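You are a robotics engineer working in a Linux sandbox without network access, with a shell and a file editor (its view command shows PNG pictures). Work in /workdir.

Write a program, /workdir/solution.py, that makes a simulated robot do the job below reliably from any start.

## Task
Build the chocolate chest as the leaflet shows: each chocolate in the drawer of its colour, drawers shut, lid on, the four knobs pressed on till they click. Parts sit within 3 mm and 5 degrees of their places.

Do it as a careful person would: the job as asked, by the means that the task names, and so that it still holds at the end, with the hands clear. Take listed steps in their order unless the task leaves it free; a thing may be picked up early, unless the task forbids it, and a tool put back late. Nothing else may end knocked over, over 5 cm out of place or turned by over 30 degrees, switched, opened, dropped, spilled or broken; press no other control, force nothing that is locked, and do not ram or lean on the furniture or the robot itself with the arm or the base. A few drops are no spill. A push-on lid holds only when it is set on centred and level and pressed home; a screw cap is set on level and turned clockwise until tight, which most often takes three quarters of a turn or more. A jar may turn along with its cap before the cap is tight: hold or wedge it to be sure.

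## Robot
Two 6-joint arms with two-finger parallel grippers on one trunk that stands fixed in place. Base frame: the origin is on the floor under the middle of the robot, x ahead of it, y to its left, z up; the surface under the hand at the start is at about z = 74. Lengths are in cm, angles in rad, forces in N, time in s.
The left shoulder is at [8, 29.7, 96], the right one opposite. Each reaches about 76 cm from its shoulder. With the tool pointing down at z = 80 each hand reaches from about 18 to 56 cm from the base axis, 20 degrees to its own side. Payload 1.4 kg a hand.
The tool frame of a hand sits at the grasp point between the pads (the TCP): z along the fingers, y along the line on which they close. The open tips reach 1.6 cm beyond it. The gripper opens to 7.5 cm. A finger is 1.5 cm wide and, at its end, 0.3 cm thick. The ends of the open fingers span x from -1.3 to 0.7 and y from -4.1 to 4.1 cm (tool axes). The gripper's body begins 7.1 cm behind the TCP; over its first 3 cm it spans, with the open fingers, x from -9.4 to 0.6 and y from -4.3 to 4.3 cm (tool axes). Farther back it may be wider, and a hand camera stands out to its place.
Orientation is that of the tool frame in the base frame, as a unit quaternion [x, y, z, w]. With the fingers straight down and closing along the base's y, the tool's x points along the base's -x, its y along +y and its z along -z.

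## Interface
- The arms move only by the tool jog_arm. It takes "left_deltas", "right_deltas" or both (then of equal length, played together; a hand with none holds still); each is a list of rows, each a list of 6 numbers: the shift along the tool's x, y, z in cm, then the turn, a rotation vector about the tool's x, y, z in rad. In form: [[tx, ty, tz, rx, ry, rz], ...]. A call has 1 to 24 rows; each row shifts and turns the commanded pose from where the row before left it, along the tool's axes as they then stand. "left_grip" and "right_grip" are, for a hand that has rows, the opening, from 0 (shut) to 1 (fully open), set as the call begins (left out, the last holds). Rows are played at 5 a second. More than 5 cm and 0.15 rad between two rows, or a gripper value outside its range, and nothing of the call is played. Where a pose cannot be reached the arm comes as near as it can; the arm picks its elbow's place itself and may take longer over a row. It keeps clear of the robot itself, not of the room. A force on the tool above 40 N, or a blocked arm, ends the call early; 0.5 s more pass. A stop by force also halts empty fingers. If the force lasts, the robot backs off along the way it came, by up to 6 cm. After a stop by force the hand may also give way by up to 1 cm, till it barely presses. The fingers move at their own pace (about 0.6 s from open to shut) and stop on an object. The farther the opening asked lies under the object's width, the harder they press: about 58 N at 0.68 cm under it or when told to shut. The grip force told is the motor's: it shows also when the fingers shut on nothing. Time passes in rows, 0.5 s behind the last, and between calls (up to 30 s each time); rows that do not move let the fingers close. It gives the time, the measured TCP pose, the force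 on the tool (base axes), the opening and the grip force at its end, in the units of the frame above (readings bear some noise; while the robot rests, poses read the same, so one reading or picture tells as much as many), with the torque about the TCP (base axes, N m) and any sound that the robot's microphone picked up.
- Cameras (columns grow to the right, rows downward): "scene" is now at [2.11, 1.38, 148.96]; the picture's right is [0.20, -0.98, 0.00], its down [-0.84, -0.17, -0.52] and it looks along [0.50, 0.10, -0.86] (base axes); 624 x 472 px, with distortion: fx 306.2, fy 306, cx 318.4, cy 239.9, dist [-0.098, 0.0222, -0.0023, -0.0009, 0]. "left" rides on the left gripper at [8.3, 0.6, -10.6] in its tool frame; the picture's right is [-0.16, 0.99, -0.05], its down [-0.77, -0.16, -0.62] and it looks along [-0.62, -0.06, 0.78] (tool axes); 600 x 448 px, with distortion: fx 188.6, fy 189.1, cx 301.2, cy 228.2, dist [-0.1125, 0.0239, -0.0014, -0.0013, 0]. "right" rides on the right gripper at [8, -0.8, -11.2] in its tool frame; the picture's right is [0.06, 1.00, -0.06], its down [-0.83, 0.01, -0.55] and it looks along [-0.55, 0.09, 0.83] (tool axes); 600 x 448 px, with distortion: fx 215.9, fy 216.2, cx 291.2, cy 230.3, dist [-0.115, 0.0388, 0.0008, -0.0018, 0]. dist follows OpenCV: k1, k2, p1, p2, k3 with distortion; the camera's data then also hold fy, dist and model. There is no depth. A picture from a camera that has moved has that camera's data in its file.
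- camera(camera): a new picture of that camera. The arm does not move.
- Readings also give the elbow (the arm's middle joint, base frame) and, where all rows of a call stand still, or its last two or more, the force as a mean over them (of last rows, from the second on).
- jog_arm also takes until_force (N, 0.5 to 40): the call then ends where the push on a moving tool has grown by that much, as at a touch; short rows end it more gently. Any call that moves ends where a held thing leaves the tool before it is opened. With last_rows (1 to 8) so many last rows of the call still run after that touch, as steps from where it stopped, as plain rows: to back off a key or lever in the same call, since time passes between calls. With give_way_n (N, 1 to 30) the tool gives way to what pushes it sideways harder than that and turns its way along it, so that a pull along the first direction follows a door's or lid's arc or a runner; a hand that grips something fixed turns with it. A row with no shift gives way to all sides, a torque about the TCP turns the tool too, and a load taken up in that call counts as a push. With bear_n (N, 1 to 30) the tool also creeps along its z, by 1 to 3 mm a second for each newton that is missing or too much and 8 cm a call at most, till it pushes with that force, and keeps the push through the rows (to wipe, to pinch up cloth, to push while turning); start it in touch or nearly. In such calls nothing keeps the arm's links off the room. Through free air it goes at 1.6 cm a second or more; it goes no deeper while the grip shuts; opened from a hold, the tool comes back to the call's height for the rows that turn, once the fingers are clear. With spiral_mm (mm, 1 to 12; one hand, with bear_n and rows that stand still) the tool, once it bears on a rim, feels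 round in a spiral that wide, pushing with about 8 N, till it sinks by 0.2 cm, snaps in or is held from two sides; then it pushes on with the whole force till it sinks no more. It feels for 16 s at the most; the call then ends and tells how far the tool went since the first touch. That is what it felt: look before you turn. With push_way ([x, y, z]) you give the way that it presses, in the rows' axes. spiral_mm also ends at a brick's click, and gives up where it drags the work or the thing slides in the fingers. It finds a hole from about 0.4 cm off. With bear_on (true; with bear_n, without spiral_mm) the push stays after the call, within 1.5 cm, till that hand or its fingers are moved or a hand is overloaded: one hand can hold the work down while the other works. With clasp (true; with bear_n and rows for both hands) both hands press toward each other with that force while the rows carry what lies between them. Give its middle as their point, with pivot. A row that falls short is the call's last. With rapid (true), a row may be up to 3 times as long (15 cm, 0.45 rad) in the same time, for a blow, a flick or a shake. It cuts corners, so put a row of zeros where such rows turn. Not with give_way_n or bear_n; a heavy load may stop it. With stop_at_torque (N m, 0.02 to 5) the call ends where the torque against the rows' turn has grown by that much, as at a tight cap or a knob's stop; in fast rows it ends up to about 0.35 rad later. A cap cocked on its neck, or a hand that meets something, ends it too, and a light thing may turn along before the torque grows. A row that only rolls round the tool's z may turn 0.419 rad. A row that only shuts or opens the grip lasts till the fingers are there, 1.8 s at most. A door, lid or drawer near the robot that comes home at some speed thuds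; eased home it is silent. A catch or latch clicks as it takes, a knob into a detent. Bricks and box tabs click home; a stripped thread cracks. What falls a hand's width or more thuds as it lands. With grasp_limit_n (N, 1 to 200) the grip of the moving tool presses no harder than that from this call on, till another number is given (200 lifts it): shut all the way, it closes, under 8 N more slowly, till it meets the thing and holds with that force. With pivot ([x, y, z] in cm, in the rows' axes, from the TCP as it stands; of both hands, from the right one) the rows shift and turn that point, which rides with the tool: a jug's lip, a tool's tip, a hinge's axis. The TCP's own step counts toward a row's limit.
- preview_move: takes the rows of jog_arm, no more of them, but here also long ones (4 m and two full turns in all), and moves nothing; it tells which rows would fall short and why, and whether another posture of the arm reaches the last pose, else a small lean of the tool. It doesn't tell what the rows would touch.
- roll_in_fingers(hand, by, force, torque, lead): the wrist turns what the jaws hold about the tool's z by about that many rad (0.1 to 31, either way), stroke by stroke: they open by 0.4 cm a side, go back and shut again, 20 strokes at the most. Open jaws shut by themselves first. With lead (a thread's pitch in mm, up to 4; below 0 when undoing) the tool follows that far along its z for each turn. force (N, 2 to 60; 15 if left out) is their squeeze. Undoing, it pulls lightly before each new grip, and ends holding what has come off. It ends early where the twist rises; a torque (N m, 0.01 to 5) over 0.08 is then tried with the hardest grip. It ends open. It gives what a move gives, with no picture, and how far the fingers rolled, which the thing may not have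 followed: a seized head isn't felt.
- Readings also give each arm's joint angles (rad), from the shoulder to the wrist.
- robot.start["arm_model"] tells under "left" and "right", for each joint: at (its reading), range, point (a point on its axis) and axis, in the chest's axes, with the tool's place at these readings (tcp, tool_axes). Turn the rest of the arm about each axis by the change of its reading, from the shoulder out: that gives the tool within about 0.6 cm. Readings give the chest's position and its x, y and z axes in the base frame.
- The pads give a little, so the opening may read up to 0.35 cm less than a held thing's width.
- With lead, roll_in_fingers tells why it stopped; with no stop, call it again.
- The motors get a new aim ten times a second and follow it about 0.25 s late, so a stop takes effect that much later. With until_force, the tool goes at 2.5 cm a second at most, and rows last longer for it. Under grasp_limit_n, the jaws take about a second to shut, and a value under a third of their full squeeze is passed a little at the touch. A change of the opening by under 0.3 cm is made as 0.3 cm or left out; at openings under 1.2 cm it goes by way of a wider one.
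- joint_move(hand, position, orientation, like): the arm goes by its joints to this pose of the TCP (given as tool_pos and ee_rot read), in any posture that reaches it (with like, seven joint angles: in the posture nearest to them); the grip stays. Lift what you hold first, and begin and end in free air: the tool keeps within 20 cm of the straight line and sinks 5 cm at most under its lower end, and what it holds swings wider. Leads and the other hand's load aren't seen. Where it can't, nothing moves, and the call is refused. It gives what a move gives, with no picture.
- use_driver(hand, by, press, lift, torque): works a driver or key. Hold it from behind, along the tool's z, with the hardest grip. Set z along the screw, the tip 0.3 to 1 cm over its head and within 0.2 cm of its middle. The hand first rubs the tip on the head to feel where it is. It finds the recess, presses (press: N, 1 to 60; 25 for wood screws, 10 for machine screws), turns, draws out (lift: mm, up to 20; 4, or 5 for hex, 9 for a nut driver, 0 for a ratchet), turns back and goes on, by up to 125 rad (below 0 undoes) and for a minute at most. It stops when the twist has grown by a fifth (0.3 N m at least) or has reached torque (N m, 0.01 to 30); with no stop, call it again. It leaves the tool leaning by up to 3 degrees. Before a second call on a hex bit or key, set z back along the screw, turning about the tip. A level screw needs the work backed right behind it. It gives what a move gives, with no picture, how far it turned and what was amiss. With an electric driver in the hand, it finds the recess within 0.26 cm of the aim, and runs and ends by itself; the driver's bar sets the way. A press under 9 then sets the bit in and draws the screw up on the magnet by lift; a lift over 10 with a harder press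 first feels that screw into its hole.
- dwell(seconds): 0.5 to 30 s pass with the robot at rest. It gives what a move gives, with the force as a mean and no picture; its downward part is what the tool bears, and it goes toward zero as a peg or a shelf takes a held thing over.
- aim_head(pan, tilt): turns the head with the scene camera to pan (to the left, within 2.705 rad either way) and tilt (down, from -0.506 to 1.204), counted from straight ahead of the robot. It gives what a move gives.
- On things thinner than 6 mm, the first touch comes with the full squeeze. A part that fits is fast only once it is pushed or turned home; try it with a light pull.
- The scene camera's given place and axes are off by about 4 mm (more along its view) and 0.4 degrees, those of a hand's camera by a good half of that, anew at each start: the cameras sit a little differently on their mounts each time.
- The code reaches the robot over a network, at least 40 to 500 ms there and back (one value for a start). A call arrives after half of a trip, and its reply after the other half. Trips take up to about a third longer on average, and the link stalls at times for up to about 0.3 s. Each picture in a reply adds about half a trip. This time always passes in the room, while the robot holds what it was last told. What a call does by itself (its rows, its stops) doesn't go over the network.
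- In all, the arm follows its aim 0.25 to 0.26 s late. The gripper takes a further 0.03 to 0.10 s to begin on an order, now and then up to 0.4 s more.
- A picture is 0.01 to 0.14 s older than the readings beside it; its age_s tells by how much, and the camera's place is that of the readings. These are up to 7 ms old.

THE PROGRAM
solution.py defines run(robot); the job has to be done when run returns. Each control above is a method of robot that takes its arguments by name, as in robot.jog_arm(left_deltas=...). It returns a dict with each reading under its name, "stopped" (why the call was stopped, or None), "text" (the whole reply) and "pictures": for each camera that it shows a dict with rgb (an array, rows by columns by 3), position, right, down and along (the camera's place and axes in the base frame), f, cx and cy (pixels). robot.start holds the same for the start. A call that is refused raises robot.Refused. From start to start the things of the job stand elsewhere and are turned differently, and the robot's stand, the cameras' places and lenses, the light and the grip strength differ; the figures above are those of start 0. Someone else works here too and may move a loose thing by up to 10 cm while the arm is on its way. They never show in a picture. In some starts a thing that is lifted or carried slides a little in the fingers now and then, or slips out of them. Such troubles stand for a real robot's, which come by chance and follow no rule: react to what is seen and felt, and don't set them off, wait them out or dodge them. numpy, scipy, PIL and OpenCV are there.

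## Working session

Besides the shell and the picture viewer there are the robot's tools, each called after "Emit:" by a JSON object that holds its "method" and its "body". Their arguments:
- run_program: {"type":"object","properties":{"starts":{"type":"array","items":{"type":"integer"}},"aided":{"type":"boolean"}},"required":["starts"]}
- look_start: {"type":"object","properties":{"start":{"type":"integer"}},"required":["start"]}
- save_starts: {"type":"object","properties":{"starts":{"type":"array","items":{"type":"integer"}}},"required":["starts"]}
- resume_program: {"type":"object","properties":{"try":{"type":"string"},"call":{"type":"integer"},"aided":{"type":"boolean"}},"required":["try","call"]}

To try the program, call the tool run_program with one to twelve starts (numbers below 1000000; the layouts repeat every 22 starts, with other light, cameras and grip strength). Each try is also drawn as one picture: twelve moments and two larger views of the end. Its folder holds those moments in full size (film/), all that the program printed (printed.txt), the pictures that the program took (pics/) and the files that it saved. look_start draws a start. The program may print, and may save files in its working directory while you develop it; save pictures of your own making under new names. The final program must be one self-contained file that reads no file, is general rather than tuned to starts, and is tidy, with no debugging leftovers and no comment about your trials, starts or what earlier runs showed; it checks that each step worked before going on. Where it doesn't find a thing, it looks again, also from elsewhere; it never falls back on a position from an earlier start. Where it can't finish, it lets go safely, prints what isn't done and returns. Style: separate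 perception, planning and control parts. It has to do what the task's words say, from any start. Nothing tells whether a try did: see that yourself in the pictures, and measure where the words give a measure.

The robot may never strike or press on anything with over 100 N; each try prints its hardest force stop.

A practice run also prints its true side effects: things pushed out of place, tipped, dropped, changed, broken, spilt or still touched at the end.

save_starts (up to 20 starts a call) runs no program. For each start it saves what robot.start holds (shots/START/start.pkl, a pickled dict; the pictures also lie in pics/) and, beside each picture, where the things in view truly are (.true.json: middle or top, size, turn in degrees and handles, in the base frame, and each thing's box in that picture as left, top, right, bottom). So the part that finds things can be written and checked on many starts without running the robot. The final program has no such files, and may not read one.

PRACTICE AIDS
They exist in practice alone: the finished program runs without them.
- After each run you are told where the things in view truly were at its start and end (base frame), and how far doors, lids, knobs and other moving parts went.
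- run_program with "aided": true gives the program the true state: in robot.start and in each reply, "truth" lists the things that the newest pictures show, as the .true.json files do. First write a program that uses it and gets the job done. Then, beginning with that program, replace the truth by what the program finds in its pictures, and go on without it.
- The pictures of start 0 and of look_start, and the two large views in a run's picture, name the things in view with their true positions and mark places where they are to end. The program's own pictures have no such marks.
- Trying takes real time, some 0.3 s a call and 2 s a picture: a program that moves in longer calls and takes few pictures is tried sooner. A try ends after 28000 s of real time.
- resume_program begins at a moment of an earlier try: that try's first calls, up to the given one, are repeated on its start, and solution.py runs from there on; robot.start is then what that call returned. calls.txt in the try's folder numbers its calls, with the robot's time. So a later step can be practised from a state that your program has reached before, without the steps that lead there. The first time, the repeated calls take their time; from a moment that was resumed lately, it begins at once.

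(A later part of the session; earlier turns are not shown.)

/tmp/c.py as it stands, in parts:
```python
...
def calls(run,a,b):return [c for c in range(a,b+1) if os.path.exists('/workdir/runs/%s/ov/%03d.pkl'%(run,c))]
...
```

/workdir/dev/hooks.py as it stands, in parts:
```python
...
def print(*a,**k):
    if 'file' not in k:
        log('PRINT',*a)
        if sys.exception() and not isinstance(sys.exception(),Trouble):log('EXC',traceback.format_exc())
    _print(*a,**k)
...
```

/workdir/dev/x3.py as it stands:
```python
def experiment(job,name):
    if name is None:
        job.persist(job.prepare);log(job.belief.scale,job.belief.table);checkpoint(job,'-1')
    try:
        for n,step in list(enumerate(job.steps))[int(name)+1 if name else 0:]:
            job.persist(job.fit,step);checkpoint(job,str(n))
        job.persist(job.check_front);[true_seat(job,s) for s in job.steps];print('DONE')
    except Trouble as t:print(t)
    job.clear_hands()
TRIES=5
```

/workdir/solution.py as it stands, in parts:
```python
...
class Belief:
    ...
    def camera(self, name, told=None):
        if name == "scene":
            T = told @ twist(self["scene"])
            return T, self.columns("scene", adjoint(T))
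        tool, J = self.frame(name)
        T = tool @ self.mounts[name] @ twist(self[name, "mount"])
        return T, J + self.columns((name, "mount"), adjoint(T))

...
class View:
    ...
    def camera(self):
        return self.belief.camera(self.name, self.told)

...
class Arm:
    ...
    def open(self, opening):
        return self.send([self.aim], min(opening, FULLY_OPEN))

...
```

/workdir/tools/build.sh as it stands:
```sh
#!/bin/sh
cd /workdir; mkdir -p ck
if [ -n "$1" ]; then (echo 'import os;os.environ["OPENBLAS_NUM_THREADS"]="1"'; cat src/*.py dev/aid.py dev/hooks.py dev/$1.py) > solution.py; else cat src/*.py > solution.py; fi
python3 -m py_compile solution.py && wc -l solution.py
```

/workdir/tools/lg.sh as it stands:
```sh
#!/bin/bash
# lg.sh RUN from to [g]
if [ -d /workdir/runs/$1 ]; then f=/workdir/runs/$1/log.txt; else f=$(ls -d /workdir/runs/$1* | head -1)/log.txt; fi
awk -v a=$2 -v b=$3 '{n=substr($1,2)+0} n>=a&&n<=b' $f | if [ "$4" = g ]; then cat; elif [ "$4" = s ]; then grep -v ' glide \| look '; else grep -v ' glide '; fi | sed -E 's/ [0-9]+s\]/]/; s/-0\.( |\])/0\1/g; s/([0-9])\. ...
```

Emit:
{"method": "run_program", "body": {"starts": [500,501,502,503,504,505,506,507,508,509,510]}}

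```text
start 500: the program ran to its end; ended at 1577 s after 1018 calls; force stops 0; side effects: none; picture: runs/087_start500/film.png
truly, at the start (base frame, cm): chest carcass middle [59.5, -4.2, 78.9], turned 121.0 degrees; gold divider middle [57.9, 37.5, 76.8], turned -1.0 degrees; white shelf insert middle [30.0, -32.6, 76.3], turned -98.0 degrees; gold bow lid middle [37.5, 35.8, 76.0], turned -153.0 degrees; blue paper drawer middle [46.6, 24.0, 76.1], turned -77.0 degrees; blue foil chocolate middle [33.5, 8.9, 75.6], turned -146.0 degrees; green paper drawer middle [59.8, 18.4, 76.1], turned -85.0 degrees; green foil chocolate middle [51.4, -22.3, 75.6], turned -55.0 degrees; purple paper drawer middle [65.7, 9.8, 76.1], turned -99.0 degrees; purple foil chocolate middle [47.8, -10.1, 75.6], turned -148.0 degrees; red paper drawer middle [44.5, 9.7, 76.1], turned -95.0 degrees; red foil chocolate middle [40.6, 1.6, 75.6], turned 81.0 degrees; gold drawer knob middle [42.2, -30.8, 75.4], turned 98.0 degrees; gold drawer knob middle [52.5, -18.4, 75.4], turned -129.0 degrees; gold drawer knob middle [40.4, 15.4, 75.4], turned 177.0 degrees; gold drawer knob middle [63.0, -22.3, 75.4], turned -25.0 degrees
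truly, at the end (base frame, cm): chest carcass middle [42.6, -2.4, 78.9], turned -132.0 degrees; gold divider middle [42.8, -2.6, 77.0], turned -132.0 degrees; white shelf insert middle [42.8, -2.6, 80.6], turned -132.0 degrees; gold bow lid middle [42.8, -2.5, 84.2], turned -132.0 degrees; blue paper drawer middle [44.5, -0.1, 76.9], turned -132.0 degrees; blue foil chocolate middle [44.9, -0.3, 76.7], turned 106.0 degrees; green paper drawer middle [40.4, -4.6, 76.9], turned -132.0 degrees; green foil chocolate middle [40.6, -4.9, 76.7], turned -34.0 degrees; purple paper drawer middle [44.6, 0.0, 80.6], turned -132.0 degrees; red paper drawer middle [40.4, -4.6, 80.6], turned -133.0 degrees; gold drawer knob middle [37.4, -1.9, 76.9], turned 48.0 degrees; gold drawer knob middle [41.6, 2.7, 80.6], turned -132.0 degrees; gold drawer knob middle [41.6, 2.6, 76.9], turned 48.0 degrees; gold drawer knob middle [37.4, -1.9, 80.6], turned -133.0 degrees
The chest is built.

start 501: the program ran to its end; ended at 2654 s after 1711 calls; force stops 0; side effects: chest lid broken; picture: runs/087_start501/film.png
truly, at the start (base frame, cm): chest carcass middle [41.7, 21.4, 77.2], turned -100.0 degrees; gold divider middle [53.8, 59.6, 75.2], turned 5.0 degrees; white shelf insert middle [28.5, 60.0, 74.8], turned 145.0 degrees; gold bow lid middle [46.2, -4.3, 74.5], turned -53.0 degrees; green paper drawer middle [54.5, 40.3, 74.5], turned -107.0 degrees; green foil chocolate middle [42.4, 7.9, 74.1], turned 39.0 degrees; blue paper drawer middle [44.3, 41.9, 74.5], turned -122.0 degrees; blue foil chocolate middle [57.9, 12.0, 74.1], turned 99.0 degrees; purple paper drawer middle [52.0, 50.4, 74.5], turned -66.0 degrees; purple foil chocolate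 middle [53.0, 13.5, 74.1], turned -36.0 degrees; red paper drawer middle [42.2, 50.5, 74.5], turned -60.0 degrees; red foil chocolate middle [61.8, 15.9, 74.1], turned 51.0 degrees; gold drawer knob middle [58.7, 6.7, 73.9], turned 140.0 degrees; gold drawer knob middle [61.8, 26.5, 73.9], turned -156.0 degrees; gold drawer knob middle [60.7, 22.1, 73.9], turned 38.0 degrees; gold drawer knob middle [56.2, 33.2, 73.9], turned 172.0 degrees
truly, at the end (base frame, cm): chest carcass middle [42.7, -2.9, 77.2], turned -138.0 degrees; white shelf insert middle [42.8, -3.0, 78.7], turned 42.0 degrees; gold bow lid middle [52.9, -14.2, 74.5], turned 179.0 degrees; green paper drawer middle [44.7, -0.8, 75.3], turned -138.0 degrees; blue paper drawer middle [40.5, -4.6, 75.3], turned -138.0 degrees; purple paper drawer middle [44.6, -0.9, 78.8], turned -138.0 degrees; purple foil chocolate middle [44.7, -1.2, 78.6], turned 18.0 degrees; red paper drawer middle [40.4, -4.7, 78.8], turned -138.0 degrees; red foil chocolate middle [40.6, -5.1, 78.6], turned 101.0 degrees; gold drawer knob middle [58.7, 6.7, 73.9], turned 140.0 degrees; gold drawer knob middle [60.7, 22.1, 73.9], turned 38.0 degrees; gold drawer knob middle [56.2, 33.2, 73.9], turned 172.0 degrees
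Setback: the lid does not go in.
Setback: the lid does not go in.
Setback: the lid does not go in.
Setback: the lid does not go in.
Setback: the lid does not go in.
Setback: the lid does not go in.
Setback: the lid does not go in.
Setback: the lid does not go in.
Setback: the lid does not go in.
Setback: the lid does not go in.
Stopped: too many setbacks in one step. Not done: lid, knob, knob, knob, knob.

start 502: the program ran to its end; ended at 1815 s after 997 calls; force stops 0; side effects: none; picture: runs/087_start502/film.png
truly, at the start (base frame, cm): chest carcass middle [56.4, 19.1, 79.3], turned -111.0 degrees; gold divider middle [49.4, 55.2, 77.0], turned 3.0 degrees; white shelf insert middle [31.8, 56.9, 76.6], turned 154.0 degrees; gold bow lid middle [52.2, -0.7, 76.2], turned -102.0 degrees; blue paper drawer middle [30.3, 43.1, 76.3], turned -82.0 degrees; blue foil chocolate middle [19.8, -0.6, 75.8], turned -30.0 degrees; green paper drawer middle [54.6, 44.2, 76.3], turned -118.0 degrees; green foil chocolate middle [41.8, 22.7, 75.8], turned -90.0 degrees; purple paper drawer middle [30.3, 31.1, 76.3], turned 60.0 degrees; purple foil chocolate middle [31.6, 9.5, 75.8], turned -27.0 degrees; red paper drawer middle [54.8, 32.8, 76.3], turned 102.0 degrees; red foil chocolate middle [39.2, 2.1, 75.8], turned 26.0 degrees; gold drawer knob middle [40.7, 12.1, 75.5], turned 164.0 degrees; gold drawer knob middle [25.4, 8.3, 75.5], turned 146.0 degrees; gold drawer knob middle [43.5, -17.7, 75.5], turned 149.0 degrees; gold drawer knob middle [60.7, 1.7, 75.5], turned 66.0 degrees
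truly, at the end (base frame, cm): chest carcass middle [41.4, -5.8, 79.3], turned -134.0 degrees; gold divider middle [41.6, -6.0, 77.3], turned -134.0 degrees; white shelf insert middle [41.6, -6.0, 81.1], turned 46.0 degrees; gold bow lid middle [41.6, -5.9, 84.9], turned -134.0 degrees; blue paper drawer middle [43.5, -3.3, 77.2], turned -133.0 degrees; blue foil chocolate middle [43.6, -3.4, 76.9], turned -158.0 degrees; green paper drawer middle [38.9, -8.1, 77.2], turned -134.0 degrees; green foil chocolate middle [39.0, -8.4, 76.9], turned -40.0 degrees; purple paper drawer middle [43.5, -3.3, 81.1], turned -134.0 degrees; red paper drawer middle [39.0, -8.0, 81.1], turned -134.0 degrees; gold drawer knob middle [40.4, -0.4, 77.2], turned 47.0 degrees; gold drawer knob middle [35.8, -5.2, 77.2], turned 46.0 degrees; gold drawer knob middle [36.0, -5.1, 81.1], turned -134.0 degrees; gold drawer knob middle [40.5, -0.4, 81.1], turned 46.0 degrees
The chest is built.

start 503: the program ran to its end; ended at 1719 s after 1142 calls; force stops 0; side effects: none; picture: runs/087_start503/film.png
truly, at the start (base frame, cm): chest carcass middle [50.0, 13.1, 79.3], turned -41.0 degrees; gold divider middle [55.4, 47.5, 77.1], turned 8.0 degrees; white shelf insert middle [36.2, 50.1, 76.6], turned 56.0 degrees; gold bow lid middle [49.6, -31.2, 76.3], turned -148.0 degrees; red paper drawer middle [48.9, 40.1, 76.4], turned 94.0 degrees; red foil chocolate middle [46.2, -5.2, 75.9], turned -160.0 degrees; green paper drawer middle [49.0, 31.4, 76.4], turned -58.0 degrees; green foil chocolate middle [52.8, 0.1, 75.9], turned -1.0 degrees; blue paper drawer middle [60.4, 35.7, 76.4], turned 114.0 degrees; blue foil chocolate middle [55.7, -6.5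, 75.9], turned -86.0 degrees; purple paper drawer middle [68.5, 15.4, 76.4], turned -99.0 degrees; purple foil chocolate middle [66.8, -5.6, 75.9], turned 14.0 degrees; gold drawer knob middle [35.1, 8.4, 75.7], turned 148.0 degrees; gold drawer knob middle [38.9, 15.1, 75.7], turned -27.0 degrees; gold drawer knob middle [36.9, -4.1, 75.7], turned -82.0 degrees; gold drawer knob middle [69.1, 7.9, 75.7], turned 14.0 degrees
truly, at the end (base frame, cm): chest carcass middle [39.6, -4.6, 79.3], turned -136.0 degrees; gold divider middle [39.8, -4.7, 77.3], turned -136.0 degrees; white shelf insert middle [39.8, -4.8, 81.0], turned 44.0 degrees; gold bow lid middle [39.8, -4.7, 84.6], turned -136.0 degrees; red paper drawer middle [41.8, -2.2, 77.2], turned -136.0 degrees; red foil chocolate middle [42.0, -2.3, 77.0], turned 118.0 degrees; green paper drawer middle [37.2, -6.7, 77.2], turned -136.0 degrees; green foil chocolate middle [37.3, -6.9, 77.0], turned 81.0 degrees; blue paper drawer middle [41.7, -2.3, 81.0], turned -136.0 degrees; purple paper drawer middle [37.3, -6.6, 81.0], turned -136.0 degrees; gold drawer knob middle [34.3, -3.8, 77.2], turned 44.0 degrees; gold drawer knob middle [34.4, -3.7, 81.0], turned -136.0 degrees; gold drawer knob middle [38.9, 0.7, 77.2], turned -136.0 degrees; gold drawer knob middle [38.8, 0.6, 81.0], turned -136.0 degrees
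Setback: the left hand does not get to its place.
The chest is built.

start 504: the program ran to its end; ended at 1522 s after 954 calls; force stops 0; side effects: none; picture: runs/087_start504/film.png
truly, at the start (base frame, cm): chest carcass middle [32.6, 10.3, 77.8], turned -94.0 degrees; gold divider middle [59.8, 48.4, 75.8], turned -9.0 degrees; white shelf insert middle [28.1, -23.5, 75.4], turned 13.0 degrees; gold bow lid middle [37.3, 56.4, 75.1], turned 166.0 degrees; green paper drawer middle [45.5, 44.0, 75.2], turned 95.0 degrees; green foil chocolate middle [40.7, 3.1, 74.7], turned 118.0 degrees; red paper drawer middle [42.3, 31.3, 75.2], turned -98.0 degrees; red foil chocolate middle [57.9, 6.0, 74.7], turned 8.0 degrees; blue paper drawer middle [66.5, 34.9, 75.2], turned 98.0 degrees; blue foil chocolate middle [63.2, 15.8, 74.7], turned -144.0 degrees; purple paper drawer middle [48.0, 20.0, 75.2], turned -122.0 degrees; purple foil chocolate middle [37.5, -6.4, 74.7], turned 113.0 degrees; gold drawer knob middle [53.1, 3.5, 74.5], turned 85.0 degrees; gold drawer knob middle [62.0, 6.9, 74.5], turned -134.0 degrees; gold drawer knob middle [51.9, -20.8, 74.5], turned -48.0 degrees; gold drawer knob middle [44.8, -9.9, 74.5], turned 168.0 degrees
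truly, at the end (base frame, cm): chest carcass middle [45.0, 4.2, 77.8], turned -119.0 degrees; gold divider middle [45.2, 4.1, 76.0], turned -119.0 degrees; white shelf insert middle [45.2, 4.1, 79.4], turned 61.0 degrees; gold bow lid middle [45.1, 4.2, 82.7], turned 61.0 degrees; green paper drawer middle [46.3, 6.8, 75.9], turned -119.0 degrees; green foil chocolate middle [46.6, 6.7, 75.7], turned 0.0 degrees; red paper drawer middle [43.4, 1.7, 75.9], turned -119.0 degrees; red foil chocolate middle [43.7, 1.6, 75.7], turned 85.0 degrees; blue paper drawer middle [46.2, 6.8, 79.4], turned -119.0 degrees; purple paper drawer middle [43.5, 1.8, 79.4], turned -119.0 degrees; gold drawer knob middle [42.9, 8.6, 79.4], turned 61.0 degrees; gold drawer knob middle [40.2, 3.6, 79.4], turned 61.0 degrees; gold drawer knob middle [43.0, 8.6, 75.9], turned -119.0 degrees; gold drawer knob middle [40.2, 3.5, 75.9], turned -119.0 degrees
The chest is built.

start 505: the program ran to its end; ended at 1174 s after 826 calls; force stops 0; side effects: none; picture: runs/087_start505/film.png
truly, at the start (base frame, cm): chest carcass middle [48.7, 11.6, 78.2], turned -117.0 degrees; gold divider middle [56.2, 46.8, 76.2], turned -4.0 degrees; white shelf insert middle [39.6, -20.1, 75.8], turned 7.0 degrees; gold bow lid middle [33.3, 41.7, 75.5], turned -116.0 degrees; green paper drawer middle [46.1, 27.3, 75.5], turned -108.0 degrees; green foil chocolate middle [40.6, 11.3, 75.1], turned 118.0 degrees; blue paper drawer middle [43.8, 34.8, 75.5], turned -79.0 degrees; blue foil chocolate middle [54.4, -15.7, 75.1], turned 165.0 degrees; purple paper drawer middle [62.6, 17.3, 75.5], turned -56.0 degrees; purple foil chocolate middle [37.5, 14.8, 75.1], turned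 1.0 degrees; red paper drawer middle [35.6, 28.5, 75.5], turned -121.0 degrees; red foil chocolate middle [48.0, -12.1, 75.1], turned 115.0 degrees; gold drawer knob middle [61.4, 10.4, 74.9], turned -105.0 degrees; gold drawer knob middle [60.1, -4.8, 74.9], turned 3.0 degrees; gold drawer knob middle [63.5, 5.3, 74.9], turned -6.0 degrees; gold drawer knob middle [51.5, -6.5, 74.9], turned 81.0 degrees
truly, at the end (base frame, cm): chest carcass middle [39.2, -4.3, 78.2], turned -134.0 degrees; gold divider middle [39.4, -4.4, 76.4], turned -134.0 degrees; white shelf insert middle [39.4, -4.4, 79.8], turned 46.0 degrees; gold bow lid middle [39.5, -4.4, 83.1], turned -134.0 degrees; green paper drawer middle [41.1, -2.1, 76.3], turned -134.0 degrees; green foil chocolate middle [41.1, -2.3, 76.1], turned 30.0 degrees; blue paper drawer middle [37.1, -6.3, 76.3], turned -133.0 degrees; blue foil chocolate middle [37.2, -6.4, 76.1], turned -173.0 degrees; purple paper drawer middle [41.1, -2.0, 79.8], turned -134.0 degrees; red paper drawer middle [37.2, -6.2, 79.8], turned -134.0 degrees; gold drawer knob middle [38.5, 0.6, 79.8], turned -134.0 degrees; gold drawer knob middle [38.4, 0.5, 76.3], turned -134.0 degrees; gold drawer knob middle [34.3, -3.7, 76.3], turned -133.0 degrees; gold drawer knob middle [34.5, -3.6, 79.8], turned 46.0 degrees
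The chest is built.

start 506: the program ran to its end; ended at 1946 s after 1017 calls; force stops 0; side effects: none; picture: runs/087_start506/film.png
truly, at the start (base frame, cm): chest carcass middle [50.6, 8.3, 78.6], turned 124.0 degrees; gold divider middle [64.2, 48.1, 76.4], turned -6.0 degrees; white shelf insert middle [51.2, 55.6, 75.9], turned -113.0 degrees; gold bow lid middle [52.1, -21.5, 75.6], turned 166.0 degrees; red paper drawer middle [64.4, 26.1, 75.7], turned -115.0 degrees; red foil chocolate middle [63.4, -7.0, 75.2], turned -81.0 degrees; purple paper drawer middle [51.9, 42.6, 75.7], turned 68.0 degrees; purple foil chocolate middle [58.6, 21.2, 75.2], turned -68.0 degrees; green paper drawer middle [49.4, 22.2, 75.7], turned -105.0 degrees; green foil chocolate middle [31.7, 33.2, 75.2], turned 94.0 degrees; blue paper drawer middle [66.4, 36.7, 75.7], turned 83.0 degrees; blue foil chocolate middle [63.3, 7.7, 75.2], turned 151.0 degrees; gold drawer knob middle [38.7, 13.2, 75.0], turned 74.0 degrees; gold drawer knob middle [69.9, 19.5, 75.0], turned -83.0 degrees; gold drawer knob middle [51.7, 28.5, 75.0], turned -90.0 degrees; gold drawer knob middle [31.8, -1.9, 75.0], turned -34.0 degrees
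truly, at the end (base frame, cm): chest carcass middle [39.4, -4.3, 78.6], turned -136.0 degrees; gold divider middle [39.6, -4.5, 76.6], turned -136.0 degrees; white shelf insert middle [39.6, -4.5, 80.2], turned -136.0 degrees; gold bow lid middle [39.6, -4.3, 83.8], turned -136.0 degrees; red paper drawer middle [41.6, -2.0, 76.5], turned -136.0 degrees; red foil chocolate middle [41.8, -2.3, 76.3], turned 170.0 degrees; purple paper drawer middle [37.0, -6.4, 76.5], turned -137.0 degrees; purple foil chocolate middle [37.1, -6.6, 76.3], turned -28.0 degrees; green paper drawer middle [41.6, -2.0, 80.3], turned -137.0 degrees; blue paper drawer middle [37.0, -6.3, 80.3], turned -137.0 degrees; gold drawer knob middle [34.2, -3.4, 76.5], turned 44.0 degrees; gold drawer knob middle [38.8, 1.0, 80.3], turned -137.0 degrees; gold drawer knob middle [34.3, -3.4, 80.3], turned 43.0 degrees; gold drawer knob middle [38.8, 0.9, 76.5], turned -136.0 degrees
Setback: the fingers have missed the divider.
Setback: the fingers have missed the divider.
Setback: the purple chocolate has slipped out.
The chest is built.

start 507: the program ran to its end; ended at 1956 s after 1113 calls; force stops 0; side effects: none; picture: runs/087_start507/film.png
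truly, at the start (base frame, cm): chest carcass middle [51.9, 7.7, 78.0], turned -99.0 degrees; gold divider middle [56.3, 41.4, 75.8], turned 0.0 degrees; white shelf insert middle [46.3, 45.7, 75.3], turned -102.0 degrees; gold bow lid middle [41.7, -34.3, 75.0], turned -91.0 degrees; red paper drawer middle [56.3, 30.4, 75.1], turned -107.0 degrees; green paper drawer middle [40.0, 16.8, 75.1], turned 77.0 degrees; green foil chocolate middle [52.2, -10.9, 74.5], turned -101.0 degrees; blue paper drawer middle [63.1, 20.0, 75.1], turned 89.0 degrees; blue foil chocolate middle [65.4, -0.5, 74.5], turned -19.0 degrees; purple paper drawer middle [45.6, 28.5, 75.1], turned -121.0 degrees; purple foil chocolate middle [30.1, -11.8, 74.5], turned 102.0 degrees; gold drawer knob middle [36.7, -6.8, 74.3], turned 35.0 degrees; gold drawer knob middle [50.5, -4.8, 74.3], turned -171.0 degrees; gold drawer knob middle [60.7, -1.8, 74.3], turned 68.0 degrees; gold drawer knob middle [43.6, -6.6, 74.3], turned 152.0 degrees
truly, at the end (base frame, cm): chest carcass middle [44.3, 2.5, 78.0], turned -126.0 degrees; gold divider middle [44.5, 2.4, 76.0], turned -126.0 degrees; white shelf insert middle [44.5, 2.4, 79.8], turned -127.0 degrees; gold bow lid middle [44.5, 2.5, 83.5], turned -126.0 degrees; red paper drawer middle [46.1, 5.3, 75.9], turned -126.0 degrees; red foil chocolate middle [46.2, 5.2, 75.7], turned 120.0 degrees; green paper drawer middle [42.3, 0.0, 75.9], turned -126.0 degrees; green foil chocolate middle [42.4, -0.2, 75.7], turned -74.0 degrees; blue paper drawer middle [46.1, 5.2, 79.9], turned -126.0 degrees; purple paper drawer middle [42.3, 0.0, 79.9], turned -126.0 degrees; gold drawer knob middle [38.9, 2.5, 75.9], turned -126.0 degrees;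 gold drawer knob middle [42.7, 7.8, 75.9], turned -126.0 degrees; gold drawer knob middle [38.9, 2.5, 79.9], turned 54.0 degrees; gold drawer knob middle [42.7, 7.7, 79.9], turned -126.0 degrees
Setback: the green drawer has slipped out.
The chest is built.

start 508: the program ran to its end; ended at 1478 s after 1045 calls; force stops 0; side effects: none; picture: runs/087_start508/film.png
truly, at the start (base frame, cm): chest carcass middle [49.2, 29.1, 77.5], turned -82.0 degrees; gold divider middle [45.5, 61.9, 75.5], turned 13.0 degrees; white shelf insert middle [20.1, 56.0, 75.1], turned 124.0 degrees; gold bow lid middle [40.7, 4.4, 74.8], turned -176.0 degrees; blue paper drawer middle [60.0, 43.4, 74.8], turned -105.0 degrees; blue foil chocolate middle [61.0, 27.8, 74.3], turned -60.0 degrees; green paper drawer middle [40.9, 38.6, 74.8], turned 116.0 degrees; green foil chocolate middle [53.7, -16.6, 74.3], turned 156.0 degrees; purple paper drawer middle [54.7, 51.8, 74.8], turned -101.0 degrees; purple foil chocolate middle [55.0, -1.6, 74.3], turned 27.0 degrees; red paper drawer middle [34.5, 46.2, 74.8], turned 58.0 degrees; red foil chocolate middle [57.3, 13.8, 74.3], turned 149.0 degrees; gold drawer knob middle [40.1, 31.7, 74.1], turned -40.0 degrees; gold drawer knob middle [62.0, -0.7, 74.1], turned 135.0 degrees; gold drawer knob middle [58.3, 33.5, 74.1], turned 172.0 degrees; gold drawer knob middle [54.3, -11.4, 74.1], turned 109.0 degrees
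truly, at the end (base frame, cm): chest carcass middle [41.3, -2.5, 77.5], turned -133.0 degrees; gold divider middle [41.4, -2.6, 75.7], turned -133.0 degrees; white shelf insert middle [41.4, -2.6, 79.1], turned 47.0 degrees; gold bow lid middle [41.5, -2.6, 82.5], turned -133.0 degrees; blue paper drawer middle [43.1, -0.2, 75.6], turned -133.0 degrees; blue foil chocolate middle [43.3, -0.4, 75.4], turned 175.0 degrees; green paper drawer middle [39.2, -4.5, 75.6], turned -133.0 degrees; green foil chocolate middle [39.4, -4.8, 75.4], turned 177.0 degrees; purple paper drawer middle [43.2, -0.2, 79.2], turned -133.0 degrees; red paper drawer middle [39.1, -4.6, 79.2], turned -133.0 degrees; gold drawer knob middle [36.4, -1.9, 75.6], turned -133.0 degrees; gold drawer knob middle [36.3, -2.0, 79.2], turned 47.0 degrees; gold drawer knob middle [40.4, 2.4, 79.2], turned 47.0 degrees; gold drawer knob middle [40.3, 2.4, 75.6], turned 47.0 degrees
Setback: the lid has slipped out.
The chest is built.

start 509: the program ran to its end; ended at 1990 s after 1040 calls; force stops 0; side effects: none; picture: runs/087_start509/film.png
truly, at the start (base frame, cm): chest carcass middle [50.8, 16.4, 79.0], turned 40.0 degrees; gold divider middle [49.8, 61.0, 77.0], turned 8.0 degrees; white shelf insert middle [29.3, 27.0, 76.6], turned -50.0 degrees; gold bow lid middle [53.6, -7.1, 76.3], turned -115.0 degrees; red paper drawer middle [49.4, 52.4, 76.4], turned -38.0 degrees; red foil chocolate middle [59.1, 5.9, 75.9], turned -25.0 degrees; purple paper drawer middle [40.0, 31.7, 76.4], turned -89.0 degrees; purple foil chocolate middle [61.5, 25.9, 75.9], turned 95.0 degrees; green paper drawer middle [39.1, 44.9, 76.4], turned -108.0 degrees; green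 foil chocolate middle [46.0, 26.9, 75.9], turned 113.0 degrees; blue paper drawer middle [61.4, 34.2, 76.4], turned -98.0 degrees; blue foil chocolate middle [32.9, -3.9, 75.9], turned -66.0 degrees; gold drawer knob middle [43.3, 3.3, 75.7], turned -47.0 degrees; gold drawer knob middle [39.8, 16.1, 75.7], turned 122.0 degrees; gold drawer knob middle [61.9, 39.9, 75.7], turned -26.0 degrees; gold drawer knob middle [50.0, 34.2, 75.7], turned -1.0 degrees
truly, at the end (base frame, cm): chest carcass middle [42.2, -2.5, 79.0], turned -131.0 degrees; gold divider middle [42.4, -2.7, 77.2], turned -131.0 degrees; white shelf insert middle [42.4, -2.7, 80.6], turned -131.0 degrees; gold bow lid middle [42.4, -2.6, 83.9], turned -130.0 degrees; red paper drawer middle [44.0, -0.2, 77.1], turned -130.0 degrees; red foil chocolate middle [44.1, -0.3, 76.9], turned -128.0 degrees; purple paper drawer middle [40.1, -4.7, 77.1], turned -131.0 degrees; purple foil chocolate middle [40.3, -4.8, 76.9], turned 41.0 degrees; green paper drawer middle [44.0, -0.2, 80.6], turned -131.0 degrees; blue paper drawer middle [40.2, -4.7, 80.6], turned -131.0 degrees; gold drawer knob middle [37.3, -2.2, 80.6], turned -131.0 degrees; gold drawer knob middle [37.3, -2.3, 77.1], turned 49.0 degrees; gold drawer knob middle [41.2, 2.3, 80.6], turned 49.0 degrees; gold drawer knob middle [41.1, 2.2, 77.1], turned 50.0 degrees
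Setback: the carcass has slipped out.
Setback: the carcass has slipped out.
Setback: the red chocolate has slipped out.
The chest is built.

start 510: the program ran to its end; ended at 1772 s after 989 calls; force stops 0; side effects: green sweet on the floor; picture: runs/087_start510/film.png
truly, at the start (base frame, cm): chest carcass middle [52.6, 11.1, 79.3], turned -16.0 degrees; gold divider middle [64.7, 43.4, 77.1], turned -14.0 degrees; white shelf insert middle [32.1, 10.7, 76.6], turned -120.0 degrees; gold bow lid middle [52.7, 46.5, 76.3], turned 7.0 degrees; red paper drawer middle [52.1, 34.4, 76.3], turned -104.0 degrees; red foil chocolate middle [61.2, -14.8, 75.8], turned -151.0 degrees; purple paper drawer middle [65.9, 19.2, 76.3], turned -78.0 degrees; purple foil chocolate middle [56.0, -6.8, 75.8], turned -24.0 degrees; green paper drawer middle [66.7, 33.2, 76.3], turned -101.0 degrees; green foil chocolate middle [43.8, -13.5, 75.8], turned -85.0 degrees; blue paper drawer middle [51.3, 24.6, 76.3], turned -83.0 degrees; blue foil chocolate middle [50.5, -0.6, 75.8], turned -17.0 degrees; gold drawer knob middle [45.1, -24.2, 75.6], turned -68.0 degrees; gold drawer knob middle [33.7, -4.4, 75.6], turned -57.0 degrees; gold drawer knob middle [46.0, -3.6, 75.6], turned 4.0 degrees; gold drawer knob middle [42.6, 33.2, 75.6], turned 140.0 degrees
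truly, at the end (base frame, cm): chest carcass middle [43.6, 3.2, 79.3], turned -122.0 degrees; gold divider middle [43.8, 3.1, 77.3], turned -122.0 degrees; white shelf insert middle [43.8, 3.1, 81.1], turned -123.0 degrees; gold bow lid middle [52.7, 46.5, 76.3], turned 7.0 degrees; red paper drawer middle [45.2, 6.3, 77.2], turned -123.0 degrees; red foil chocolate middle [45.3, 6.2, 77.0], turned 152.0 degrees; purple paper drawer middle [41.6, 0.6, 77.2], turned -123.0 degrees; green paper drawer middle [45.3, 6.1, 81.2], turned -122.0 degrees; blue paper drawer middle [41.7, 0.6, 81.2], turned -122.0 degrees; blue foil chocolate middle [42.0, 0.4, 81.0], turned 60.0 degrees; gold drawer knob middle [45.1, -24.2, 75.6], turned -68.0 degrees; gold drawer knob middle [33.7, -4.4, 75.6], turned -57.0 degrees; gold drawer knob middle [30.0, 22.5, 75.6], turned 35.0 degrees; gold drawer knob middle [42.6, 33.2, 75.6], turned 140.0 degrees; large white cake slice middle [25.8, -60.7, 77.8], turned -91.0 degrees
Setback: the green chocolate has slipped out.
Setback: the green chocolate is not to be seen.
Setback: the green chocolate is not to be seen.
Setback: the green chocolate is not to be seen.
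Setback: the green chocolate is not to be seen.
Setback: the green chocolate is not to be seen.
Setback: the green chocolate is not to be seen.
Setback: the green chocolate is not to be seen.
Setback: the green chocolate is not to be seen.
Setback: the green chocolate is not to be seen.
Stopped: too many setbacks in one step. Not done: green chocolate, lid, knob, knob, knob, knob.
```

```bash
cd /workdir && cat tools/pc.py; ls runs/087_start501 | head; ls runs/087_start501/pics | wc -l; ls runs/087_start501/pics | grep scene.png | tr '\n' ' ' | sed 's/_scene.png//g'; sed -n 700,706p runs/087_start501/calls.txt | cut -c1-250
```

```text
# pc.py RUN_startS zoom x0 y0 w h cols t1 t2 ... : raw hand pictures at robot times (or #index)
import sys,glob,cv2,numpy as np
d='/workdir/runs/'+sys.argv[1];z=float(sys.argv[2]);x,y,w,h,cols=map(int,sys.argv[3:8])
fs=sorted(glob.glob(d+'/pics/*.png')+glob.glob(d+'/pics/*.jpg'),key=lambda f:int(f.split('/')[-1].split('_')[0]))
ims=[]
for a in sys.argv[8:]:
    f=min(fs,key=lambda f:abs(int(f.split('/')[-1].split('_')[0])-int(a)));im=cv2.imread(f)
    if 'scene' not in f:im=im[::-1,::-1]
    im=cv2.resize(im[y:y+h,x:x+w],None,fx=z,fy=z,interpolation=cv2.INTER_CUBIC if z>1 else cv2.INTER_AREA)
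    cv2.putText(im,f.split('/')[-1][:-4],(2,12),0,0.45,(0,255,255));ims.append(im)
H=max(i.shape[0] for i in ims);W=max(i.shape[1] for i in ims);M=np.zeros((-(-len(ims)//cols)*H,cols*W,3),'u1')
for k,i in enumerate(ims): M[k//cols*H:k//cols*H+i.shape[0],k%cols*W:k%cols*W+i.shape[1]]=i
cv2.imwrite('/tmp/ov.png',M)
calls.txt
film
film.png
pics
printed.txt
solution.py
1136
000 008 010 057 1007 1120 1224 1332 1448 1553 1650 238 283 332 400 440 494 541 590 646 691 785 896 700 1152.0 s jog_arm
701 1152.3 s camera
702 1154.3 s jog_arm
703 1154.7 s camera
704 1157.3 s jog_arm
705 1157.6 s camera
706 1159.5 s jog_arm
```

```bash
cd /workdir && ls runs/087_start501/pics | sort -n | grep png | awk -F_ '$1>=691 && $1<=790' | tr '\n' ' ' | sed 's/.png//g; s/_right/r/g; s/_left/l/g'; python3 tools/pc.py 087_start501 0.66 0 0 600 448 3 698 704 710 716 720 724 728 732 736
```

```text
691_scene 695r 697r 701r 706r 707r 710r 712r 714r 716r 718r 720r 722r 724r 726r 728r 731r 735r 737r 739r 741r 743r 748r 750r 752r 754r 756r 758r 760r 762r 764r 766r 772r 781r 785_scene 789r 
```

View /tmp/ov.png

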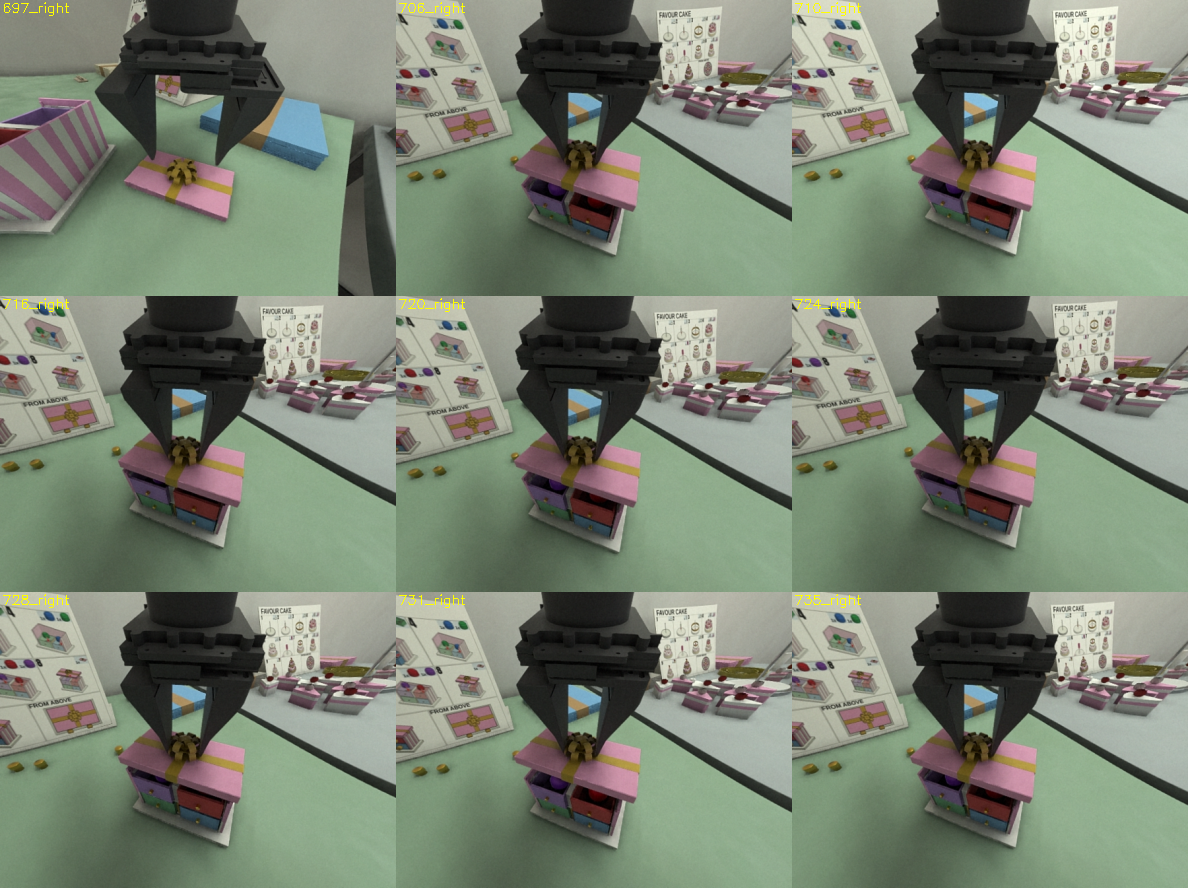

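```bash
cd /workdir && sed -i 's/^TRIES=5/TRIES=4/' dev/x3.py && tools/build.sh x3; ls runs/087_start510/pics | grep scene.png | sort -n | tr '\n' ' ' | sed 's/_scene.png//g'; ls runs/087_start510/pics | sort -n | grep png | awk -F_ '$1>=640 && $1<=760' | tr '\n' ' ' | sed 's/.png//g; s/_right/r/g; s/_left/l/g'
```

```text
3406 solution.py
000 007 009 058 249 299 344 414 485 541 586 631 678 712 713 750 751 788 789 826 827 863 864 900 901 937 938 974 975 1011 1012 645r 650r 651r 656r 661r 665r 667r 669r 672r 678_scene 688l 693l 695l 704l 712_scene 713_scene 716l 719l 722l 724l 726l 729l 732l 735l 738l 743r 746r 750_scene 751_scene 754l 757l 760l 
```

Emit:
{"method": "run_program", "body": {"starts": [501], "aided": true}}

```text
start 501: the program ran to its end; ended at 1516 s after 890 calls; force stops 0; side effects: none; picture: runs/088_start501/film.png
truly, at the start (base frame, cm): chest carcass middle [41.7, 21.4, 77.2], turned -100.0 degrees; gold divider middle [53.8, 59.6, 75.2], turned 5.0 degrees; white shelf insert middle [28.5, 60.0, 74.8], turned 145.0 degrees; gold bow lid middle [46.2, -4.3, 74.5], turned -53.0 degrees; green paper drawer middle [54.5, 40.3, 74.5], turned -107.0 degrees; green foil chocolate middle [42.4, 7.9, 74.1], turned 39.0 degrees; blue paper drawer middle [44.3, 41.9, 74.5], turned -122.0 degrees; blue foil chocolate middle [57.9, 12.0, 74.1], turned 99.0 degrees; purple paper drawer middle [52.0, 50.4, 74.5], turned -66.0 degrees; purple foil chocolate middle [53.0, 13.5, 74.1], turned -36.0 degrees; red paper drawer middle [42.2, 50.5, 74.5], turned -60.0 degrees; red foil chocolate middle [61.8, 15.9, 74.1], turned 51.0 degrees; gold drawer knob middle [58.7, 6.7, 73.9], turned 140.0 degrees; gold drawer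 knob middle [61.8, 26.5, 73.9], turned -156.0 degrees; gold drawer knob middle [60.7, 22.1, 73.9], turned 38.0 degrees; gold drawer knob middle [56.2, 33.2, 73.9], turned 172.0 degrees
truly, at the end (base frame, cm): chest carcass middle [42.6, -3.1, 77.2], turned -132.0 degrees; gold divider middle [42.7, -3.2, 75.4], turned -132.0 degrees; white shelf insert middle [42.8, -3.2, 78.7], turned 48.0 degrees; gold bow lid middle [42.7, -3.3, 82.0], turned -132.0 degrees; green paper drawer middle [44.4, -0.9, 75.3], turned -132.0 degrees; green foil chocolate middle [44.5, -0.9, 75.1], turned -55.0 degrees; blue paper drawer middle [40.5, -5.2, 75.3], turned -132.0 degrees; blue foil chocolate middle [40.5, -5.4, 75.1], turned 48.0 degrees; purple paper drawer middle [44.4, -0.8, 78.8], turned -132.0 degrees; red paper drawer middle [40.6, -5.0, 78.8], turned -132.0 degrees; gold drawer knob middle [37.8, -2.5, 78.8], turned 48.0 degrees; gold drawer knob middle [37.7, -2.7, 75.3], turned 48.0 degrees; gold drawer knob middle [41.7, 1.7, 78.8], turned 48.0 degrees; gold drawer knob middle [41.6, 1.6, 75.3], turned -132.0 degrees
DONE
cpu 83 calls 890
```

```bash
cd /workdir && tools/lg.sh 088_start501 0 2000 s | grep "lid" | cut -c1-100; cat > tools/p2c.py <<'EOF'
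import sys,glob
d='/workdir/runs/'+sys.argv[1]
P=sorted(int(f.split('/')[-1].split('_')[0]) for f in glob.glob(d+'/pics/*.png'));P=[p for p in P if p]
C=[int(l.split()[0]) for l in open(d+'/calls.txt') if 'camera' in l and l.split()[0].isdigit()]
print(len(P),len(C),{int(a):C[P.index(int(a))] for a in sys.argv[2:]})
EOF
python3 tools/p2c.py 087_start501 710 712 714 716; python3 tools/p2c.py 087_start510 678 688 693 695 704 712; sed -n 640,672p runs/087_start510/calls.txt | tr '\n' ';'
cat > /tmp/probe.py <<'EOF'
import numpy as np,math
def run(robot):
    seen={}
    for c in ('right','scene'):
        for t in robot.camera(camera=c)['truth']:seen[t['name']]=t
    C=seen['chest carcass'];a=math.radians(C['yaw']);R=np.array([[math.cos(a),math.sin(a)],[-math.sin(a),math.cos(a)]])
    for n in ('chest carcass','gold bow lid'):
        t=seen[n];print(n,(R@(np.array(t['centre'][:2])-C['centre'][:2])).round(2),t['centre'],t['yaw'],t['tilt'],t['foot_top_z'],t['size'])
    print({k:v for k,v in robot.start.items() if k.startswith('right') and ('gap' in k or 'force' in k)})
EOF
cp /tmp/probe.py solution.py; python3 tools/pc.py 087_start510 0.66 0 0 624 472 3 678 688 693 695 704 712
```

```text
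[8] SURVEY missing [] wall [0.09 -1 0 73.1] off ['lid 1.6 0', 'shelf 1.5 0', 'divider 1.6 0', 'red c
[45] PICK lid right round [0 0 2.15] 0 0 at [43.9 -8.7 0] 129 up [0 0 1]
[56] SETDOWN lid [54 -12] 60 [0 0 1]
[647] PICK lid right round [0 0 2.15] 15 0 at [54.3 -12.1 0] 60 up [0 0 1]
[666] STEER lid [0.35 2] True [-0.8 0.1 0.5] [-0.7 0.2 0.1] F [-2 -1 0]
[668] STEER lid [0.35 1.05] True [-0.8 0.1 -1] [-0.6 0.3 0.2] F [0 0 0]
[670] STEER lid [-0.2 1] True [1.8 1 0.2] [1.9 1.1 0.6] F [0 0 0]
[672] STEER lid [-0.17 -0.25] True [1.1 0.6 1.9] [1 0.4 1.9] F [-1 -1 0]
[675] INSERTED lid [0.8 0.7 0.2 0 0.2 179.9]
[675] TRUE lid [0.1 0.8 0.5] 0
[888] TRUE lid [0.8 0.1 0.6] 0
565 565 {710: 658, 712: 660, 714: 662, 716: 664}
281 281 {678: 624, 688: 634, 693: 639, 695: 641, 704: 650, 712: 657}
640 1122.1 s jog_arm;641 1122.4 s camera;642 1124.3 s jog_arm;643 1126.2 s jog_arm;644 1128.2 s jog_arm;645 1130.0 s jog_arm;646 1131.3 s jog_arm;647 1132.6 s jog_arm;648 1133.7 s jog_arm;649 1135.8 s jog_arm;650 1136.2 s camera;651 1137.6 s joint_move;652 1139.4 s jog_arm;653 1142.6 s jog_arm;654 1143.6 s joint_move;655 1144.7 s joint_move;656 1149.4 s jog_arm;657 1149.8 s camera;658 1150.5 s camera;659 1151.9 s joint_move;660 1156.7 s jog_arm;661 1157.2 s camera;662 1158.7 s joint_move;663 1161.1 s jog_arm;664 1161.5 s camera;665 1163.1 s joint_move;666 1167.5 s jog_arm;667 1167.8 s camera;668 1170.2 s jog_arm;669 1170.5 s camera;670 1172.7 s jog_arm;671 1173.0 s camera;672 1174.6 s joint_move;
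```

View /tmp/ov.png

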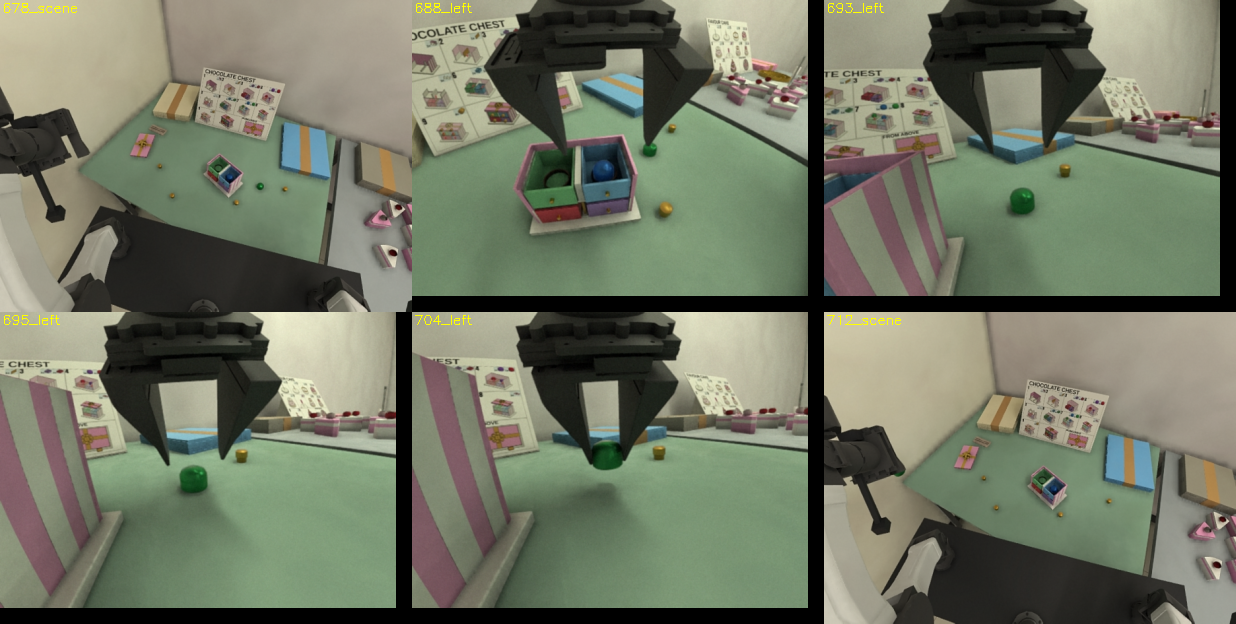

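```bash
cd /workdir; ls; wc -l src/*; cat tools/build.sh; cat /tmp/probe.py; diff -r src /tmp/src_087 && echo same
```

```text
__pycache__
ck
dev
pics
runs
shots
solution.py
src
start0
tmp
tools
   219 src/a_geometry.py
    98 src/b_solids.py
   133 src/c_models.py
   258 src/d_picture.py
   222 src/e_belief.py
   300 src/f_tracker.py
   339 src/g_search.py
   470 src/h_planning.py
   137 src/i_ways.py
   287 src/j_control.py
   433 src/k_skills.py
   181 src/l_fitting.py
   156 src/m_job.py
  3233 total
#!/bin/sh
cd /workdir; mkdir -p ck
if [ -n "$1" ]; then (echo 'import os;os.environ["OPENBLAS_NUM_THREADS"]="1"'; cat src/*.py dev/aid.py dev/hooks.py dev/$1.py) > solution.py; else cat src/*.py > solution.py; fi
python3 -m py_compile solution.py && wc -l solution.py
import numpy as np,math
def run(robot):
    seen={}
    for c in ('right','scene'):
        for t in robot.camera(camera=c)['truth']:seen[t['name']]=t
    C=seen['chest carcass'];a=math.radians(C['yaw']);R=np.array([[math.cos(a),math.sin(a)],[-math.sin(a),math.cos(a)]])
    for n in ('chest carcass','gold bow lid'):
        t=seen[n];print(n,(R@(np.array(t['centre'][:2])-C['centre'][:2])).round(2),t['centre'],t['yaw'],t['tilt'],t['foot_top_z'],t['size'])
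    print({k:v for k,v in robot.start.items() if k.startswith('right') and ('gap' in k or 'force' in k)})
same
```

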